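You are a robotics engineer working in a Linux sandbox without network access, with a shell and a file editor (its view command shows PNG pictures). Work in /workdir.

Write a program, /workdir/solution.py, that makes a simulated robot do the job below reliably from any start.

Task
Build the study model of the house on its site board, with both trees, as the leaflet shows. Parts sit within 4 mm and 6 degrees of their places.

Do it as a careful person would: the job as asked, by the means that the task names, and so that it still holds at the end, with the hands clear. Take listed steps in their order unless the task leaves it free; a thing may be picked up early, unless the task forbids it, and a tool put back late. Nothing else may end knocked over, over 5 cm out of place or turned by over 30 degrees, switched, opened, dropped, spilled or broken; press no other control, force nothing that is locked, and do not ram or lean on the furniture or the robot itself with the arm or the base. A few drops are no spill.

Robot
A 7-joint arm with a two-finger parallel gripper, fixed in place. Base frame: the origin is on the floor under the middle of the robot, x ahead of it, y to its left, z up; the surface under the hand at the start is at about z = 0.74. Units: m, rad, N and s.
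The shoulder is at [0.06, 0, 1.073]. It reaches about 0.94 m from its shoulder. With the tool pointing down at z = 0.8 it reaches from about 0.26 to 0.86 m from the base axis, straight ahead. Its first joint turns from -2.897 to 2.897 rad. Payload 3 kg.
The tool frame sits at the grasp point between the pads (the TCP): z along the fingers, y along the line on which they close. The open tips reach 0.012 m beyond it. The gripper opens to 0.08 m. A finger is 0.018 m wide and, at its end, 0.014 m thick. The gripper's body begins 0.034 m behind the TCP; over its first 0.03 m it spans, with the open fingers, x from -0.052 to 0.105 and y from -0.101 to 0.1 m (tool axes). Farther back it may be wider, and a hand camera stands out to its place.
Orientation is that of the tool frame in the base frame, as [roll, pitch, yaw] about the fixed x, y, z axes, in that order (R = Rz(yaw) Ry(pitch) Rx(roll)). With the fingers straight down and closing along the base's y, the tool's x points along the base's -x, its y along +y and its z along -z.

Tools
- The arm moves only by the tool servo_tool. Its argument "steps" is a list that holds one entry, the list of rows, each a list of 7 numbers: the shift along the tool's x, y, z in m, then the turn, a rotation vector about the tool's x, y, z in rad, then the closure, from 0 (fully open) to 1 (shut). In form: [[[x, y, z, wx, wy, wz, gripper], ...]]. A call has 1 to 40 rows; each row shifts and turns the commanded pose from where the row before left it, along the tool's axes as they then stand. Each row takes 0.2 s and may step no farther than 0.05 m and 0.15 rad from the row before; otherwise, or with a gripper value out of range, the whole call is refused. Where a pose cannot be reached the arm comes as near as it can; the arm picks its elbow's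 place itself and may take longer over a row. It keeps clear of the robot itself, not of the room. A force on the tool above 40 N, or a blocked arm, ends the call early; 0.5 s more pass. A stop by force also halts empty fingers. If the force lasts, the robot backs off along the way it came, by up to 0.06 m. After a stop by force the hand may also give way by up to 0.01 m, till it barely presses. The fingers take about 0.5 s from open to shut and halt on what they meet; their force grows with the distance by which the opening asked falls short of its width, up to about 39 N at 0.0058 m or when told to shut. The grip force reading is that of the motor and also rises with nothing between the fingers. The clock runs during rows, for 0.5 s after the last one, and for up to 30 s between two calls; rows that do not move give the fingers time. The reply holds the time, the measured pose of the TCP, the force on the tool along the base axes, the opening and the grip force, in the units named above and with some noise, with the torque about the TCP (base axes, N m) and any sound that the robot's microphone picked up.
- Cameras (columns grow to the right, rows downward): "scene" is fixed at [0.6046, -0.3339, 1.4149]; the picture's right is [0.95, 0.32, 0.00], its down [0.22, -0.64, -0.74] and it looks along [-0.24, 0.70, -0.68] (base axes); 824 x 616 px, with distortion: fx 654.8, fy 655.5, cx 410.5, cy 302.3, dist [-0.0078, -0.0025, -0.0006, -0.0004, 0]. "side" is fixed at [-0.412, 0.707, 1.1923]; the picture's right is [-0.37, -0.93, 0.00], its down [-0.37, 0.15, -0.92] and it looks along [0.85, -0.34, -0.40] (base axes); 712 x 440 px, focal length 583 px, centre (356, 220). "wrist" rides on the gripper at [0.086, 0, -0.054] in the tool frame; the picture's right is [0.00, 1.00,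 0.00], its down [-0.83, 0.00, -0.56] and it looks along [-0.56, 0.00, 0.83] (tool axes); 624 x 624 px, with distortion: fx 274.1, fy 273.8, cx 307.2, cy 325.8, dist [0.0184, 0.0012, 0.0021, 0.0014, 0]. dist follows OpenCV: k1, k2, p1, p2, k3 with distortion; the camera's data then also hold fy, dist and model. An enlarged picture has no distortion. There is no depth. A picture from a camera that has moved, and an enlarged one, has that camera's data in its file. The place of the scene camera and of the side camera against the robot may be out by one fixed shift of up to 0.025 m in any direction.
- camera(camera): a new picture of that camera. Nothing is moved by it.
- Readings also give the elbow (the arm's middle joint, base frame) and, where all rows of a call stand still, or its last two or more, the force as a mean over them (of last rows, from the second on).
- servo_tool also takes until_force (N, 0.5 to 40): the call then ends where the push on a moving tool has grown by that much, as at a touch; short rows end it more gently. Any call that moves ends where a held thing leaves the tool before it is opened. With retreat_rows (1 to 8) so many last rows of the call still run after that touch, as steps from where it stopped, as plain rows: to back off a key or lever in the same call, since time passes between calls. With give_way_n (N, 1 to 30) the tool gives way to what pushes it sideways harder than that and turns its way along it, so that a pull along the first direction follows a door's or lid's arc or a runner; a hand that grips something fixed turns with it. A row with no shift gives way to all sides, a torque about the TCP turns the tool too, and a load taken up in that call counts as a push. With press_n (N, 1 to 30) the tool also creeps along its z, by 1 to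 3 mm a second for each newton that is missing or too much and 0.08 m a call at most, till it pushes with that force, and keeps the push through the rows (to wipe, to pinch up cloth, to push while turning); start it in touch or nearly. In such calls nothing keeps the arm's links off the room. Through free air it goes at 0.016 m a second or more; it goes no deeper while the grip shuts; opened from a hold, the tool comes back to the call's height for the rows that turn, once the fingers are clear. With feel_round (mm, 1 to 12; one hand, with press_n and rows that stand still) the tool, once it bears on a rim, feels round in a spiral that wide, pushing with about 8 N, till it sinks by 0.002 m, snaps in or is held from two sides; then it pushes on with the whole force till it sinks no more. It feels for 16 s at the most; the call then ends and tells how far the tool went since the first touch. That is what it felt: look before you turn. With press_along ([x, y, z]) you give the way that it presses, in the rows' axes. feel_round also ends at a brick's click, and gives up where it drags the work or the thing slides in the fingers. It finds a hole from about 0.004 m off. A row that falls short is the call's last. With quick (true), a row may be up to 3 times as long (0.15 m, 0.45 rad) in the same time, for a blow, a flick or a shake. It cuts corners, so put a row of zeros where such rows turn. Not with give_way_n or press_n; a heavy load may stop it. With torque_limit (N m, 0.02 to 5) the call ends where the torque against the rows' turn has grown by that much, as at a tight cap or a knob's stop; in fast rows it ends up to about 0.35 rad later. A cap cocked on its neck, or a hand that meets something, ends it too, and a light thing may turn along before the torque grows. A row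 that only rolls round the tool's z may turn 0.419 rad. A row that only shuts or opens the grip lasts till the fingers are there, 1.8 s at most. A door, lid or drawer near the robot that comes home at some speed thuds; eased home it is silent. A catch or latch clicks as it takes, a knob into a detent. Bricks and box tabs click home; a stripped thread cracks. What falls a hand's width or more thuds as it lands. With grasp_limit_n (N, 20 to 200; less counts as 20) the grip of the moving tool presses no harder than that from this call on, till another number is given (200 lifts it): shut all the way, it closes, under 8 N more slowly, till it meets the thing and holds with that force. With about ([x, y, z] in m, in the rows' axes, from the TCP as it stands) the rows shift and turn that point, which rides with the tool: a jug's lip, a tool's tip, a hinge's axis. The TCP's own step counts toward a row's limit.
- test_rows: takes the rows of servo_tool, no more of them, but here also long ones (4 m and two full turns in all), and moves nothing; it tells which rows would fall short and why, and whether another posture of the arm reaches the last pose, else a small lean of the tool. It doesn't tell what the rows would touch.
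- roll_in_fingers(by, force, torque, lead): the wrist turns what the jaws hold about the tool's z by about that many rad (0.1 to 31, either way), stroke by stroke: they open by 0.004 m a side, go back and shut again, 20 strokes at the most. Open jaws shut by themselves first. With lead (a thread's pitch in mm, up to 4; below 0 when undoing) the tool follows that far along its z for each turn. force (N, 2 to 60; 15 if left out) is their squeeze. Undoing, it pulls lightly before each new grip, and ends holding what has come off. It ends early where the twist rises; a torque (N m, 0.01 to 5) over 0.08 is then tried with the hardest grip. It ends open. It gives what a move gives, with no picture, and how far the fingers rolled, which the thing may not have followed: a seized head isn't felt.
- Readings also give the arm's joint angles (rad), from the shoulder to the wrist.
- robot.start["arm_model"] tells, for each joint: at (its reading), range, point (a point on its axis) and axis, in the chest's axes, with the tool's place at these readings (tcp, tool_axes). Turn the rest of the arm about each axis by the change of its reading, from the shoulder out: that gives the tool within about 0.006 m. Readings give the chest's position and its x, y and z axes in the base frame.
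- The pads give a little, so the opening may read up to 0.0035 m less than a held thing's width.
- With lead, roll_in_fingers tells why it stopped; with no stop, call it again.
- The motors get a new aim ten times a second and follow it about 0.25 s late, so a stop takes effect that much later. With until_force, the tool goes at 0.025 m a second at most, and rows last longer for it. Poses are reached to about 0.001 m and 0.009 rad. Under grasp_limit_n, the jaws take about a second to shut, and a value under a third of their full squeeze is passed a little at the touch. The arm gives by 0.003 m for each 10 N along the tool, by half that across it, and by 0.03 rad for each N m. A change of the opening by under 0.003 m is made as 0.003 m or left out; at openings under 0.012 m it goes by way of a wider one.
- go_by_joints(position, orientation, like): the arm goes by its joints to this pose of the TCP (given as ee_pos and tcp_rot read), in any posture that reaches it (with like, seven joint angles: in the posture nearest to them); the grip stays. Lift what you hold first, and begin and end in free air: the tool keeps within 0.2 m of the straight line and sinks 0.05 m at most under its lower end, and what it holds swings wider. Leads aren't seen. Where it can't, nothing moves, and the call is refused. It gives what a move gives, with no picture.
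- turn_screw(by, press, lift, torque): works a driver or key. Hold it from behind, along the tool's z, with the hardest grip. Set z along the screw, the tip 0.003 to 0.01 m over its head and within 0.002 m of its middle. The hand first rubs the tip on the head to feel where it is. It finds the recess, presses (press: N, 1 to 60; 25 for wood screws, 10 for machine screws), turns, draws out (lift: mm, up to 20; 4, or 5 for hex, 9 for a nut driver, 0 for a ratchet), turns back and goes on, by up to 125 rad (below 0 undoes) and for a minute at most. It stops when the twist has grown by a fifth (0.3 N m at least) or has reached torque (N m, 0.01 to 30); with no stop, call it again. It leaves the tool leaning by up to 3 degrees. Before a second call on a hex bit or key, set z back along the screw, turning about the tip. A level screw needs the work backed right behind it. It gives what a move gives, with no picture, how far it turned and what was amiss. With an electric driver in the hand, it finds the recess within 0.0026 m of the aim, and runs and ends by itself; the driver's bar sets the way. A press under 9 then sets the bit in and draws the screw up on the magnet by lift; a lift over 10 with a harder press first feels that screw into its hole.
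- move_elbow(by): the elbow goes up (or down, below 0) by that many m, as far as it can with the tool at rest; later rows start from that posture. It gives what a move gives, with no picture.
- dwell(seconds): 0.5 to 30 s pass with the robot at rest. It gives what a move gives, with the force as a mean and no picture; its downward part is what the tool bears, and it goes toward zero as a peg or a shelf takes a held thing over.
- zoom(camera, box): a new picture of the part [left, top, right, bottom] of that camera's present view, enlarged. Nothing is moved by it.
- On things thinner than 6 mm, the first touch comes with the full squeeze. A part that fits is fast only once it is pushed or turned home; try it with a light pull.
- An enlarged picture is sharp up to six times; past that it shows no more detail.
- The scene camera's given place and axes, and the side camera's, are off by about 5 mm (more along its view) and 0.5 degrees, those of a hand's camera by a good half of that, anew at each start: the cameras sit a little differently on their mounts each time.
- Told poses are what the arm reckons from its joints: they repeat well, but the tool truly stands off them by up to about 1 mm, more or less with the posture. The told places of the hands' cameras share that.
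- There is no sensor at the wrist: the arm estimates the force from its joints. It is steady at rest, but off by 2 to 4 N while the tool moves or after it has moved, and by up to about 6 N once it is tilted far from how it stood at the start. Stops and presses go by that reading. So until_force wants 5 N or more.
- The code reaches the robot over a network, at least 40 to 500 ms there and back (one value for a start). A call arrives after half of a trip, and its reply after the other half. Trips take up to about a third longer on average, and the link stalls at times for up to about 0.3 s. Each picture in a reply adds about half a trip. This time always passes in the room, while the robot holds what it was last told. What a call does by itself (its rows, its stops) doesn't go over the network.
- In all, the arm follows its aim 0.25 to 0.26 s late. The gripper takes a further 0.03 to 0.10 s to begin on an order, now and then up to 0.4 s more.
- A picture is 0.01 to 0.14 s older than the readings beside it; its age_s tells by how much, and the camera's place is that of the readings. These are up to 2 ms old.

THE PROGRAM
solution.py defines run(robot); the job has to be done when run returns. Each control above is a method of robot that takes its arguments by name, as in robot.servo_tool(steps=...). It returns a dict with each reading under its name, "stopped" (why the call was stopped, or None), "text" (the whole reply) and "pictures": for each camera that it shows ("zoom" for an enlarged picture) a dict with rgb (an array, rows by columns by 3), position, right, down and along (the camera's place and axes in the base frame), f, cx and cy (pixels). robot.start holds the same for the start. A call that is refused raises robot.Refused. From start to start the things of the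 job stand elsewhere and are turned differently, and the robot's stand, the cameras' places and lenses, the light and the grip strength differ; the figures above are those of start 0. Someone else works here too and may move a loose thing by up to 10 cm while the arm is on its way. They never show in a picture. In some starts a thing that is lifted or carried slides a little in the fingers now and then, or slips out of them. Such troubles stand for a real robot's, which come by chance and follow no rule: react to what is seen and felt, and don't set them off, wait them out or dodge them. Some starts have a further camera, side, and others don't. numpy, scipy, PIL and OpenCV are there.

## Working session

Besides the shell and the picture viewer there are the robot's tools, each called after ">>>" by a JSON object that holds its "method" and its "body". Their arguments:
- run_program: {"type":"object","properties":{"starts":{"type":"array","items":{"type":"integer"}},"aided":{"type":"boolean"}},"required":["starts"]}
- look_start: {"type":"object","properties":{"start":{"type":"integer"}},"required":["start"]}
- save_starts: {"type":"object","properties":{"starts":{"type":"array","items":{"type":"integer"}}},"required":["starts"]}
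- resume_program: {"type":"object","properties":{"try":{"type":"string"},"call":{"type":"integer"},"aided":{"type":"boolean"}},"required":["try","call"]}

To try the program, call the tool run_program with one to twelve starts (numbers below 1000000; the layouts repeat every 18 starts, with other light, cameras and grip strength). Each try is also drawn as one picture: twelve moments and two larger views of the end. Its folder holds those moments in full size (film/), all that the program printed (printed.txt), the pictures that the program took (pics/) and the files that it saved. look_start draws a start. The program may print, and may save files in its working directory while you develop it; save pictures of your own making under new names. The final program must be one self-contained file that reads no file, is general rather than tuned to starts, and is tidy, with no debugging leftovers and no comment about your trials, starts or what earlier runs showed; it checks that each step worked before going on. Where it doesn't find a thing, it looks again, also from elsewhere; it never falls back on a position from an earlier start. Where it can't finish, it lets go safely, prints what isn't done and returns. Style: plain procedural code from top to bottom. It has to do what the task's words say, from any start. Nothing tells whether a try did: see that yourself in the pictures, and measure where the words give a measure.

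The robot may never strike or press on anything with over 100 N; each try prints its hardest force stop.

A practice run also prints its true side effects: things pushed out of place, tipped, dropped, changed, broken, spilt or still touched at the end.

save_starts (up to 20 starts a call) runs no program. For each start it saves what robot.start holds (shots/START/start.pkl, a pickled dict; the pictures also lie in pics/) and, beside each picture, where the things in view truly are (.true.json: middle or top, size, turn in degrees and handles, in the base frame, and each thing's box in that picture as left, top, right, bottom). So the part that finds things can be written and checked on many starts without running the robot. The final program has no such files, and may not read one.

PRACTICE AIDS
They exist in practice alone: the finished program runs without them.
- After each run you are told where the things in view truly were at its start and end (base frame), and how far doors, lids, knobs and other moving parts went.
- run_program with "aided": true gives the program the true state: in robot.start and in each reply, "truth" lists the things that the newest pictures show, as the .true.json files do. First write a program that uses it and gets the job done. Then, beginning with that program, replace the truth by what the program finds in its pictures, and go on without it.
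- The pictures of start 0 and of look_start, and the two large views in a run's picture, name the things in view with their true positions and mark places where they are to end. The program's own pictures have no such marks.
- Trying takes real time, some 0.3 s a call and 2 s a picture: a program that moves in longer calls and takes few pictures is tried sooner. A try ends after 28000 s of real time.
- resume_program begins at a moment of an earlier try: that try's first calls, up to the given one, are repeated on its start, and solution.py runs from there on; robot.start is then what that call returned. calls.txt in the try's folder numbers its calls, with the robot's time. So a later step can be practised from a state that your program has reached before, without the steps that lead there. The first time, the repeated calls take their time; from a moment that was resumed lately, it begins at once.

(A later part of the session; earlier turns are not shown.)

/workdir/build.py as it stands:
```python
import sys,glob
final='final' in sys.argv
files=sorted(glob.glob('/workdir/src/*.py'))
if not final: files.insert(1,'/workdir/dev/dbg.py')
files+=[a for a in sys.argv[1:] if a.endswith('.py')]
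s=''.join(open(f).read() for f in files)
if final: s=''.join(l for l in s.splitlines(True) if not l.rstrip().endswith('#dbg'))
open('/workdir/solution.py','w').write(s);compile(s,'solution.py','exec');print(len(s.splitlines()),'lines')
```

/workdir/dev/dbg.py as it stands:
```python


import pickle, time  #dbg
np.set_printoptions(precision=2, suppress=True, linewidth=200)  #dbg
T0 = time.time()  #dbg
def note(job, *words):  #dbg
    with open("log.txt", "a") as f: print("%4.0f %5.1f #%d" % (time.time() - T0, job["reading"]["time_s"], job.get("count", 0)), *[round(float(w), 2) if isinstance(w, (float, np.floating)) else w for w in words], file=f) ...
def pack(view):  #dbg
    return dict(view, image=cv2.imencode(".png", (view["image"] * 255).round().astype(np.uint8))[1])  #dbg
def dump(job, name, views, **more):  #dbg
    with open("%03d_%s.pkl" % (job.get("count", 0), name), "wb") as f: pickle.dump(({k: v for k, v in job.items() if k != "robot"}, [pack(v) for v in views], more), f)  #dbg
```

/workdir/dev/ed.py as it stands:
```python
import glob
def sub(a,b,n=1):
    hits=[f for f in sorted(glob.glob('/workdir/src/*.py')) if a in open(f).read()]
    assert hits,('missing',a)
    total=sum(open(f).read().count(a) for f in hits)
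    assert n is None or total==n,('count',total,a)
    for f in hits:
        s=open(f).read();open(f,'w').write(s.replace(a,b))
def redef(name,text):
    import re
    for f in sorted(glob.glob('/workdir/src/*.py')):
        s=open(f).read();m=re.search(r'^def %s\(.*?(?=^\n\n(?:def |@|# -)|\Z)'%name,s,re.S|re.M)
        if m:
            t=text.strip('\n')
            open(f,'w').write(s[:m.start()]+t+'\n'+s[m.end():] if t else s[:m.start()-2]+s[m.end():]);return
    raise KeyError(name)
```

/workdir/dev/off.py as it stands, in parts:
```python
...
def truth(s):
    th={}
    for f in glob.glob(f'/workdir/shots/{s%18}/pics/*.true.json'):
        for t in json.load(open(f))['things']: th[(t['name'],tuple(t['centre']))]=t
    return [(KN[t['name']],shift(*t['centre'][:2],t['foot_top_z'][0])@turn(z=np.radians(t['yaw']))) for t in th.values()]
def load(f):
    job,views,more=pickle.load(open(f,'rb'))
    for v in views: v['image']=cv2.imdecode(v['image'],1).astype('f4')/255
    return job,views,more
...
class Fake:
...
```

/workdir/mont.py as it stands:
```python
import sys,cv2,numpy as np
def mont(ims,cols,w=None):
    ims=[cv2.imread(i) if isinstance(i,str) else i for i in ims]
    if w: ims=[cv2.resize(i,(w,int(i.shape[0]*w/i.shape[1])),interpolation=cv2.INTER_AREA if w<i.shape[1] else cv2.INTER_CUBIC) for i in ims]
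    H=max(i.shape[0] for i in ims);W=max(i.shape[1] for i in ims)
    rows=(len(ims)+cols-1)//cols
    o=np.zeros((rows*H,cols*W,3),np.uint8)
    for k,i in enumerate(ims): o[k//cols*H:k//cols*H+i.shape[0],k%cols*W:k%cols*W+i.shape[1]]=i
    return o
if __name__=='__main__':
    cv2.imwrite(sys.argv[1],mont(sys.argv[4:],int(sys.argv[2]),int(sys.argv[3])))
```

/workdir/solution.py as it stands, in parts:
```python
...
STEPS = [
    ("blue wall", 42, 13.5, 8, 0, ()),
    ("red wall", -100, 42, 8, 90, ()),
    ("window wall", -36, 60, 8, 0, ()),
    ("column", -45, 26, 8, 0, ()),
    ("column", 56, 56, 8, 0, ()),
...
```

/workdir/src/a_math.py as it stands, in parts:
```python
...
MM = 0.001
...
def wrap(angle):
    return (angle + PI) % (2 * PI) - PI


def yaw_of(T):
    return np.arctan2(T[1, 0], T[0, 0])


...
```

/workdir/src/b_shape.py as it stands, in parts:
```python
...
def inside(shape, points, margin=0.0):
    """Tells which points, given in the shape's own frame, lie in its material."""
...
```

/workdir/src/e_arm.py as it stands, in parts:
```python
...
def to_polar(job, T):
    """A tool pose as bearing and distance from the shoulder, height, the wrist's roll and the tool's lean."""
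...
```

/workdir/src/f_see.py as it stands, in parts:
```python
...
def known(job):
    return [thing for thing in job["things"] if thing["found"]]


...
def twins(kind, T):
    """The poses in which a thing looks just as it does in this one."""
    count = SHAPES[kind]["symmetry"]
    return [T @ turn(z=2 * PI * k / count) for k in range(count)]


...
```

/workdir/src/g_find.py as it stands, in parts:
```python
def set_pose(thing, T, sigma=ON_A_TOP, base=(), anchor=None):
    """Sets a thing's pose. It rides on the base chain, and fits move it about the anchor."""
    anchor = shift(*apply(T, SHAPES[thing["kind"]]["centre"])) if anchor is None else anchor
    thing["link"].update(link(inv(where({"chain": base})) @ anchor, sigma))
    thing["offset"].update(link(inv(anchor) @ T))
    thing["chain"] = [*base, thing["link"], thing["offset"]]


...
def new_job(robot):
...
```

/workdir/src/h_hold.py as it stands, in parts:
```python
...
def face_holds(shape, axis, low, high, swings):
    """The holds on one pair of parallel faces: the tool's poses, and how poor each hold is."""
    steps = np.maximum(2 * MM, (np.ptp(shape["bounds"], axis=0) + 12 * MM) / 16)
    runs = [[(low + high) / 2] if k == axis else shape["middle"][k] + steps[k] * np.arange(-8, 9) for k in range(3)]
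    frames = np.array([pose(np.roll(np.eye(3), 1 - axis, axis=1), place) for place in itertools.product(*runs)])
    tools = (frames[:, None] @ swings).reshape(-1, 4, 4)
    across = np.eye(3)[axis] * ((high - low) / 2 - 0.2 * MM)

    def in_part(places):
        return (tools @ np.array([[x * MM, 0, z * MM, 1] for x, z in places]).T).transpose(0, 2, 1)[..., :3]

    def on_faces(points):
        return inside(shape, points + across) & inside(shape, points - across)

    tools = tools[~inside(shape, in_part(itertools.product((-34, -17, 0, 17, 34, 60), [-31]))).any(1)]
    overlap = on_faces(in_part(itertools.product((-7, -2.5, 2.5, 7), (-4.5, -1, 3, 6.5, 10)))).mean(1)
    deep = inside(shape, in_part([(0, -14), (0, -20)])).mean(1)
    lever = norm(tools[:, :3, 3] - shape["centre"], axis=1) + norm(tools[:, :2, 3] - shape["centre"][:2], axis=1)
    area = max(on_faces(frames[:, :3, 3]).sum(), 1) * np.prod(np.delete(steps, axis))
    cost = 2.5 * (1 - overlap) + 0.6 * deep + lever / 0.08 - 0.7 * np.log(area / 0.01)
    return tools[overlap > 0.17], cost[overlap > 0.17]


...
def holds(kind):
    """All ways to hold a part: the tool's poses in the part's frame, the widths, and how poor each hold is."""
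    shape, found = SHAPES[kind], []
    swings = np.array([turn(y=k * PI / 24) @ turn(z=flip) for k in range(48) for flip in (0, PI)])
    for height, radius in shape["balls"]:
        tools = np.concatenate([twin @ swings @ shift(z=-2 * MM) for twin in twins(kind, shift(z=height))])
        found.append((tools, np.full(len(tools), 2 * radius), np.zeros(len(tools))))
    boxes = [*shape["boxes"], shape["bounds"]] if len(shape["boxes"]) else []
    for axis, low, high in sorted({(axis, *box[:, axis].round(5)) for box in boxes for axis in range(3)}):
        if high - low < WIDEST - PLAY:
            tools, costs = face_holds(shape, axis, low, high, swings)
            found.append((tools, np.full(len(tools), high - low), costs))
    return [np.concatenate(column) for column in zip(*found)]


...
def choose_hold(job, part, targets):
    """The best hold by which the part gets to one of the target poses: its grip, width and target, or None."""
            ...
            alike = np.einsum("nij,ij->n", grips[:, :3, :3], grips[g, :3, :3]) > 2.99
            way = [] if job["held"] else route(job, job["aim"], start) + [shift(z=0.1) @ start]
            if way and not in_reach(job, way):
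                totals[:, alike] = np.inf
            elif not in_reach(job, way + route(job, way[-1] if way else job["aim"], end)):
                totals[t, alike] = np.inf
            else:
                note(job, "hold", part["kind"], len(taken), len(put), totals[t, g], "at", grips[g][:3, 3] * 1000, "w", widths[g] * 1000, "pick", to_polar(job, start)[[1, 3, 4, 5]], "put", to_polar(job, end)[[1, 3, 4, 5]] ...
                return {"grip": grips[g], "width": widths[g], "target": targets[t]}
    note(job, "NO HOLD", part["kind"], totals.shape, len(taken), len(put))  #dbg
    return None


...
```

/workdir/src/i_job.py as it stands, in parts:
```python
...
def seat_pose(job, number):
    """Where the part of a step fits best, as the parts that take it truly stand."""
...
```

```bash
cd /workdir && cat > /tmp/e3.py <<'EOF'
exec(open('/workdir/dev/ed.py').read())
sub('''    across = np.eye(3)[axis] * ((high - low) / 2 - 0.2 * MM)
''','''    within, beyond = (np.eye(3)[axis] * ((high - low) / 2 + margin) for margin in (-0.2 * MM, 0.2 * MM))
''')
sub('''        return inside(shape, points + across) & inside(shape, points - across)
''','''        return (inside(shape, points + within) & inside(shape, points - within)
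                & ~inside(shape, points + beyond) & ~inside(shape, points - beyond))
''')
sub('(-7, -2.5, 2.5, 7), (-4.5','(-5.5, 0, 5.5), (-4.5')
sub('in_part([(0, -14), (0, -20)])).mean(1)','in_part([(0, -14), (0, -19), (-14, -19), (14, -19)])).sum(1)')
sub('0.6 * deep','0.3 * deep')
sub('"target": targets[t]}','"target": targets[t], "cost": totals[t, g]}')
sub('''    return [np.concatenate(column) for column in zip(*found)]
''','''    tools, widths, costs = (np.concatenate(column) for column in zip(*found))
    return tools, widths, costs - costs.min()
''')
EOF
python3 /tmp/e3.py
cat > t10.py <<'EOF'
exec(open('dev/off.py').read())
def in_reach(*a): return True
_n=note
def note(job,*w):
    if VERB or w[0]!='hold' or w[4]>2.3: _n(job,*w)
VERB=True
for s in map(int,sys.argv[1:]):
    job,V,_=load(f'dev/lab{s}.pkl');print('start',s)
    for t in job['things']: t['step']=None
    for n,st in enumerate(STEPS):
        try: part=[t for t in known(job) if t['kind']==st[0] and t['step'] is None][0];t0=time.time()
        except IndexError: continue
        h=choose_hold(job,part,twins(st[0],seat_pose(job,n)))
        if time.time()-t0>1.5: print('   slow',time.time()-t0)
        set_pose(part,seat_pose(job,n));part['step']=n
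    VERB=False
EOF
python3 t10.py 0 1 2 3 4 5 7 8 10 13 15 17
```

```text
start 0
    hold blue wall 1 1 0.0 at [ 0.  0. 51.] w 12.0 pick [ 0.61 -0.77 -0.    0.  ] put [ 0.55 -1.44 -0.    0.  ]
    hold red wall 1 1 0.0 at [ 0.  0. 51.] w 12.0 pick [ 0.72 -0.76  0.    0.  ] put [ 0.52 -0.14  0.    0.  ]
    hold window wall 1 1 0.02 at [ 0.  0. 51.] w 12.0 pick [ 0.74 -0.87 -0.   -0.  ] put [ 0.5   1.55  0.   -0.  ]
    hold column 3 4 0.25 at [ 0.    0.   57.45] w 12.0 pick [ 0.59 -1.77  0.    0.  ] put [ 0.53 -0.03  0.    0.  ]
    hold column 1 1 0.25 at [ 0.    0.   57.45] w 12.0 pick [ 0.6  -0.28  0.    0.  ] put [ 0.51 -2.98 -0.   -0.  ]
    hold column 1 1 0.25 at [ 0.    0.   57.45] w 12.0 pick [ 0.64 -0.18  0.   -0.  ] put [ 0.63 -3.06 -0.   -0.  ]
    hold column 2 2 0.25 at [ 0.    0.   57.45] w 12.0 pick [0.65 1.32 0.   0.  ] put [ 0.64 -1.44 -0.    0.  ]
    hold staircase 5 1 0.44 at [19.5   0.   54.64] w 26.0 pick [ 0.45  0.03 -0.    0.  ] put [ 0.6  -1.53 -0.    0.  ]
   slow 4.441396951675415
    hold long slab 2 2 1.79 at [ 0.  0. 14.] w 56.0 pick [ 0.54 -2.22 -0.    0.  ] put [ 0.52 -1.56 -0.    0.  ]
    hold terrace slab 20 20 2.34 at [ 0.  27.5 14. ] w 56.0 pick [0.47 0.59 0.   0.  ] put [0.57 0.12 0.   0.  ]
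    hold notched wall 1 1 0.05 at [ 0.    0.   46.01] w 12.0 pick [ 0.66 -0.85  0.   -0.  ] put [ 0.52 -0.11  0.    0.  ]
    hold notched wall 1 1 0.05 at [ 0.    0.   46.01] w 12.0 pick [ 0.68 -0.69 -0.    0.  ] put [0.52 0.1  0.   0.  ]
    hold beam 1 1 0.54 at [ 0.  0. 14.] w 10.0 pick [ 0.32 -1.52  0.    0.  ] put [ 0.53  1.57  0.   -0.  ]
    hold beam 445 162 4.91 at [-58.5   0.   24. ] w 10.0 pick [ 0.37 -1.14  0.    0.  ] put [ 0.51 -1.69 -0.    0.  ]
    hold roof 1 1 1.49 at [ 0.    0.   22.44] w 56.0 pick [ 0.47  0.88  0.   -0.  ] put [ 0.52 -1.58 -0.    0.  ]
    hold tree 40 760 0.34 at [-0.   0.  60.3] w 36.0 pick [0.66 1.46 0.   0.  ] put [ 0.55  1.57  0.   -0.  ]
   slow 1.75588059425354
    hold tree 7 7 0.0 at [-0.  -0.  60.3] w 36.0 pick [ 0.71  0.04 -0.    0.  ] put [ 0.63 -2.49 -0.    0.  ]
start 1
    hold long slab 15 3 2.68 at [-12.   0.  18.] w 56.0 pick [ 0.51 -1.97 -0.   -0.  ] put [ 0.62 -1.11 -0.   -0.  ]
    hold terrace slab 20 20 2.34 at [ 0.  27.5 14. ] w 56.0 pick [ 0.64 -2.68  0.   -0.  ] put [ 0.54 -2.76  0.   -0.  ]
start 2
    hold staircase 42 1 8.42 at [28.   14.25 82.2 ] w 10.0 pick [ 0.86 -3.1   0.    0.39] put [ 0.6  -0.09  0.    0.39]
    hold terrace slab 17 17 2.34 at [ 0.  27.5 14. ] w 56.0 pick [ 0.52  1.24 -0.    0.  ] put [ 0.62 -0.15  0.   -0.  ]
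    hold tree 4 35 2.43 at [-0.5  -0.13 60.23] w 36.0 pick [ 0.83  0.04 -0.   -0.26] put [ 0.57 -0.15  0.   -0.26]
start 3
    hold long slab 17 2 2.6 at [-12.   0.  18.] w 56.0 pick [ 0.56 -1.9  -0.   -0.  ] put [ 0.67 -1.25 -0.    0.  ]
    hold terrace slab 10 10 2.34 at [ 0.  27.5 14. ] w 56.0 pick [ 0.56 -1.18 -0.    0.  ] put [0.6  0.22 0.   0.  ]
    hold beam 401 79 3.35 at [29.25  0.   14.  ] w 10.0 pick [ 0.47  1.56 -0.    0.  ] put [ 0.69 -1.22 -0.    0.  ]
    hold tree 2 7 3.14 at [-0.74 -0.2  60.15] w 36.0 pick [ 0.85 -0.08 -0.   -0.39] put [ 0.6   0.23  0.   -0.39]
start 4
    NO HOLD window wall (2, 0) 0 0
    hold terrace slab 14 14 2.34 at [ 0.  27.5 14. ] w 56.0 pick [ 0.69 -1.35  0.   -0.  ] put [ 0.51 -2.83  0.   -0.  ]
start 5
    hold long slab 41 6 2.86 at [-36.   0.  14.] w 56.0 pick [ 0.48 -2.29 -0.   -0.  ] put [ 0.48 -1.45 -0.   -0.  ]
    hold terrace slab 10 10 2.38 at [ 0.  27.5 14. ] w 56.0 pick [ 0.33 -0.61 -0.   -0.  ] put [ 0.43 -3.23  0.   -0.  ]
start 7
    hold staircase 29 1 8.02 at [28.   14.25 82.2 ] w 10.0 pick [ 0.84 -0.34  0.   -0.39] put [ 0.53  1.61  0.   -0.39]
    hold terrace slab 19 17 2.34 at [ 0.  27.5 14. ] w 56.0 pick [ 0.43  0.69 -0.    0.  ] put [ 0.56 -1.51 -0.    0.  ]
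start 8
    hold terrace slab 26 13 3.33 at [  0.   -34.38  14.  ] w 56.0 pick [ 0.53 -0.86 -0.    0.  ] put [ 0.57  1.92 -0.    0.  ]
start 10
    hold terrace slab 20 20 2.34 at [ 0.  27.5 14. ] w 56.0 pick [ 0.53 -1.6   0.   -0.  ] put [ 0.61 -1.73  0.    0.  ]
   slow 2.3764090538024902
start 13
    hold terrace slab 10 10 2.34 at [ 0.  27.5 14. ] w 56.0 pick [ 0.4  -1.02 -0.   -0.  ] put [ 0.55  0.22 -0.    0.  ]
   slow 2.792421579360962
    hold tree 4 43 2.47 at [-0.5  -0.13 60.23] w 36.0 pick [ 0.83  0.01 -0.   -0.26] put [ 0.59 -2.93  0.   -0.26]
start 15
    hold window wall 2 2 3.98 at [28.75  0.   60.5 ] w 12.0 pick [ 0.82 -0.94  0.   -0.39] put [ 0.64 -1.26  0.   -0.39]
    hold terrace slab 10 10 2.34 at [ 0.  27.5 14. ] w 56.0 pick [ 0.71 -1.05  0.   -0.  ] put [ 0.56 -2.88  0.    0.  ]
start 17
    hold terrace slab 10 10 2.34 at [ 0.  27.5 14. ] w 56.0 pick [ 0.42 -0.63 -0.   -0.  ] put [ 0.49 -0.33 -0.    0.  ]
```

```bash
cd /workdir && cat > t11.py <<'EOF'
exec(open('dev/off.py').read())
for s in range(18):
    job=new_job(Fake(s));o=[]
    for k,T in truth(s):
        d=norm(T[:2,3]-job['shoulder'][:2])
        if d>.76 and k!='site board':
            g,w,c=holds(k);tools=T@g
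            flange = tools[:, :3, 3] - 0.212 * tools[:, :3, 2] - job["shoulder"]
            along = (flange * tools[:, :3, 2]).sum(1)
            stretch = np.hypot(along, norm(np.cross(flange, tools[:, :3, 2]), axis=1) - 0.088)
            b=to_polar(job,T)[0]
            o.append('%s d%.3f rel%.0f'%(k,d,np.degrees(wrap(yaw_of(T)-b)))+''.join(' %.3f'%stretch[(c<1.5)&(tools[:,2,2]<-np.cos(l))].min() for l in (.01,.27,.53,.8)))
    print(s,job['shoulder'],o)
print(Fake(0).start['arm_model'])
EOF
python3 t11.py
```

```text
0 [0.06 0.   1.07] []
1 [ 0.06 -0.    1.07] ['window wall d0.761 rel-147 0.651 0.607 0.578 0.562', 'red wall d0.761 rel-153 0.656 0.613 0.583 0.565']
2 [0.06 0.   1.07] ['staircase d0.870 rel89 0.784 0.784 0.784 0.784']
3 [ 0.06 -0.    1.07] ['window wall d0.786 rel-130 0.682 0.649 0.628 0.615', 'red wall d0.763 rel-135 0.662 0.628 0.604 0.589']
4 [ 0.06 -0.    1.07] ['window wall d0.839 rel-111 0.743 0.727 0.718 0.715', 'red wall d0.792 rel-116 0.697 0.678 0.665 0.659', 'staircase d0.768 rel-125 0.668 0.639 0.621 0.609']
5 [0.06 0.   1.07] []
6 [0.06 0.   1.07] []
7 [ 0.06 -0.    1.07] ['staircase d0.868 rel111 0.773 0.756 0.747 0.742']
8 [0.06 0.   1.07] []
9 [0.06 0.   1.07] ['window wall d0.768 rel-141 0.660 0.619 0.592 0.576', 'red wall d0.762 rel-147 0.658 0.618 0.589 0.571', 'staircase d0.768 rel33 0.684 0.631 0.603 0.591']
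10 [0.06 0.   1.07] ['staircase d0.796 rel15 0.711 0.648 0.617 0.606']
11 [0.06 0.   1.07] ['window wall d0.828 rel-112 0.732 0.715 0.705 0.702', 'red wall d0.780 rel-116 0.685 0.666 0.653 0.646', 'staircase d0.792 rel178 0.682 0.628 0.595 0.578']
12 [0.06 0.   1.07] []
13 [ 0.06 -0.    1.07] []
14 [0.06 0.   1.07] ['staircase d0.831 rel134 0.728 0.692 0.668 0.652']
15 [0.06 0.   1.07] ['window wall d0.836 rel-128 0.733 0.701 0.680 0.667', 'red wall d0.809 rel-133 0.708 0.676 0.652 0.637', 'notched wall d0.760 rel-137 0.660 0.626 0.602 0.588']
16 [0.06 0.   1.07] []
17 [0.06 0.   1.07] []
{'at': [0.65642, -0.32358, 0.03351, 2.43404, 0.01274, 1.03219, 0.6826], 'range': [[-2.86234, 2.86234], [-1.72788, 1.72788], [-2.86234, 2.86234], [0.10472, 3.03687], [-2.86234, 2.86234], [-0.57596, 3.12414], [-3.64774, 2.07694]], 'point': [[0.06, 0.0, 0.0], [0.06, 0.0, 0.0], [-0.0196, -0.0613, 0.2996], [0.0406, -0.0114, 0.3258], [0.3287, 0.2237, 0.1993], [0.3287, 0.2237, 0.1993], [0.3969, 0.2791, 0.0922]], 'axis': [[0.0, 0.0, 1.0], [-0.6102, 0.7922, 0.0], [-0.252, -0.1941, 0.9481], [-0.6351, 0.7724, -0.0107], [0.6661, 0.5406, -0.5138], [-0.6301, 0.7765, 0.0002], [-0.0009, -0.0004, -1.0]], 'slides': [False, False, False, False, False, False, False], 'tcp': [0.3968, 0.279, -0.0078], 'tool_axes': [[-1.0, 0.0009, 0.0009], [0.0009, 1.0, -0.0004], [-0.0009, -0.0004, -1.0]]}
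```

```bash
cd /workdir && python3 build.py
```

```text
1541 lines
```

>>> {"method": "run_program", "body": {"starts": [10,17]}}

```text
start 10: the program ran to its end; ended at 1403 s after 1321 calls; force stops 2, the hardest at 551 N; side effects: am column0 on the floor; picture: runs/015_start10/film.png
truly, at the start (base frame, m): site board middle [0.452, 0.407, 0.749], turned 55.0 degrees; window wall middle [0.38, 0.66, 0.778], turned -52.0 degrees; red wall middle [0.299, 0.649, 0.778], turned -52.0 degrees; blue wall middle [0.296, 0.54, 0.778], turned -52.0 degrees; model column middle [0.576, 0.287, 0.782], turned -61.0 degrees; model column middle [0.6, 0.243, 0.782], turned -61.0 degrees; model column middle [0.624, 0.314, 0.782], turned -61.0 degrees; model column middle [0.648, 0.27, 0.782], turned -61.0 degrees; model staircase middle [0.846, 0.124, 0.778], turned 24.0 degrees; long floor slab middle [0.707, 0.027, 0.746], turned -136.0 degrees; terrace slab middle [0.064, 0.533, 0.746], turned 94.0 degrees; notched wall middle [0.351, 0.583, 0.772], turned -52.0 degrees; notched wall middle [0.244, 0.606, 0.772], turned -52.0 degrees; roof beam middle [0.254, 0.323, 0.748], turned -26.0 degrees; roof beam middle [0.405, 0.153, 0.748], turned -42.0 degrees; roof slab middle [0.562, 0.148, 0.757], turned 120.0 degrees
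truly, at the end (base frame, m): site board middle [0.452, 0.407, 0.749], turned 55.0 degrees; window wall middle [0.382, 0.411, 0.78], turned -125.0 degrees; red wall middle [0.357, 0.351, 0.784], turned -35.0 degrees; blue wall middle [0.465, 0.449, 0.78], turned -125.0 degrees; model column middle [0.579, -0.511, 0.006], turned -72.0 degrees; model column middle [0.526, 0.387, 0.784], turned 55.0 degrees; model column middle [0.405, 0.385, 0.784], turned 56.0 degrees; model column middle [0.438, 0.485, 0.784], turned 56.0 degrees; model staircase middle [0.846, 0.124, 0.778], turned 24.0 degrees; long floor slab middle [0.707, 0.027, 0.746], turned -136.0 degrees; terrace slab middle [0.064, 0.533, 0.746], turned 94.0 degrees; notched wall middle [0.351, 0.583, 0.772], turned -52.0 degrees; notched wall middle [0.244, 0.606, 0.772], turned -52.0 degrees; roof beam middle [0.254, 0.323, 0.748], turned -26.0 degrees; roof beam middle [0.405, 0.153, 0.748], turned -42.0 degrees; roof slab middle [0.562, 0.148, 0.757], turned 120.0 degrees
Stopped: a column was not found. Not done: column, staircase, long slab, terrace slab, notched wall, notched wall, beam, beam, roof, tree, tree.
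actions [1, 3, 3, 1, 1, 1, 7, 0, 0, 0, 0, 0, 0, 0, 0, 0, 0] time 1513 pics 340

start 17: the program ran to its end; ended at 1602 s after 1550 calls; force stops 0; side effects: none; picture: runs/015_start17/film.png
truly, at the start (base frame, m): site board middle [0.532, -0.097, 0.749], turned -88.0 degrees; window wall middle [0.603, 0.189, 0.778], turned -97.0 degrees; red wall middle [0.539, 0.24, 0.778], turned -97.0 degrees; blue wall middle [0.459, 0.165, 0.778], turned -97.0 degrees; model column middle [0.488, -0.329, 0.782], turned -89.0 degrees; model column middle [0.489, -0.379, 0.782], turned -89.0 degrees; model column middle [0.543, -0.329, 0.782], turned -89.0 degrees; model column middle [0.544, -0.379, 0.782], turned -89.0 degrees; model staircase middle [0.58, -0.492, 0.778], turned -78.0 degrees; long floor slab middle [0.398, -0.398, 0.746], turned -87.0 degrees; terrace slab middle [0.344, 0.272, 0.746], turned -8.0 degrees; notched wall middle [0.529, 0.156, 0.772], turned -97.0 degrees; notched wall middle [0.469, 0.248, 0.772], turned -97.0 degrees; roof beam middle [0.379, -0.062, 0.748], turned -67.0 degrees; roof beam middle [0.3, -0.05, 0.748], turned -80.0 degrees; roof slab middle [0.314, -0.428, 0.757], turned -90.0 degrees
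truly, at the end (base frame, m): site board middle [0.532, -0.097, 0.749], turned -88.0 degrees; window wall middle [0.591, -0.059, 0.78], turned -88.0 degrees; red wall middle [0.571, 0.004, 0.78], turned -178.0 degrees; blue wall middle [0.548, -0.139, 0.78], turned 92.0 degrees; model column middle [0.557, -0.051, 0.784], turned -88.0 degrees; model column middle [0.462, -0.126, 0.784], turned 2.0 degrees; model column middle [0.591, -0.151, 0.784], turned -88.0 degrees; model column middle [0.463, -0.158, 0.784], turned 92.0 degrees; model staircase middle [0.492, -0.077, 0.786], turned -88.0 degrees; long floor slab middle [0.573, -0.076, 0.818], turned -88.0 degrees; terrace slab middle [0.498, -0.141, 0.818], turned -88.0 degrees; notched wall middle [0.571, -0.011, 0.843], turned -178.0 degrees; notched wall middle [0.575, -0.121, 0.843], turned -178.0 degrees; roof beam middle [0.558, -0.067, 0.868], turned -88.0 degrees; roof beam middle [0.588, -0.065, 0.868], turned 92.0 degrees; roof slab middle [0.573, -0.066, 0.882], turned -88.0 degrees
actions [1, 1, 1, 1, 1, 1, 1, 1, 1, 1, 1, 1, 1, 1, 1, 1, 4] time 1647 pics 458
```

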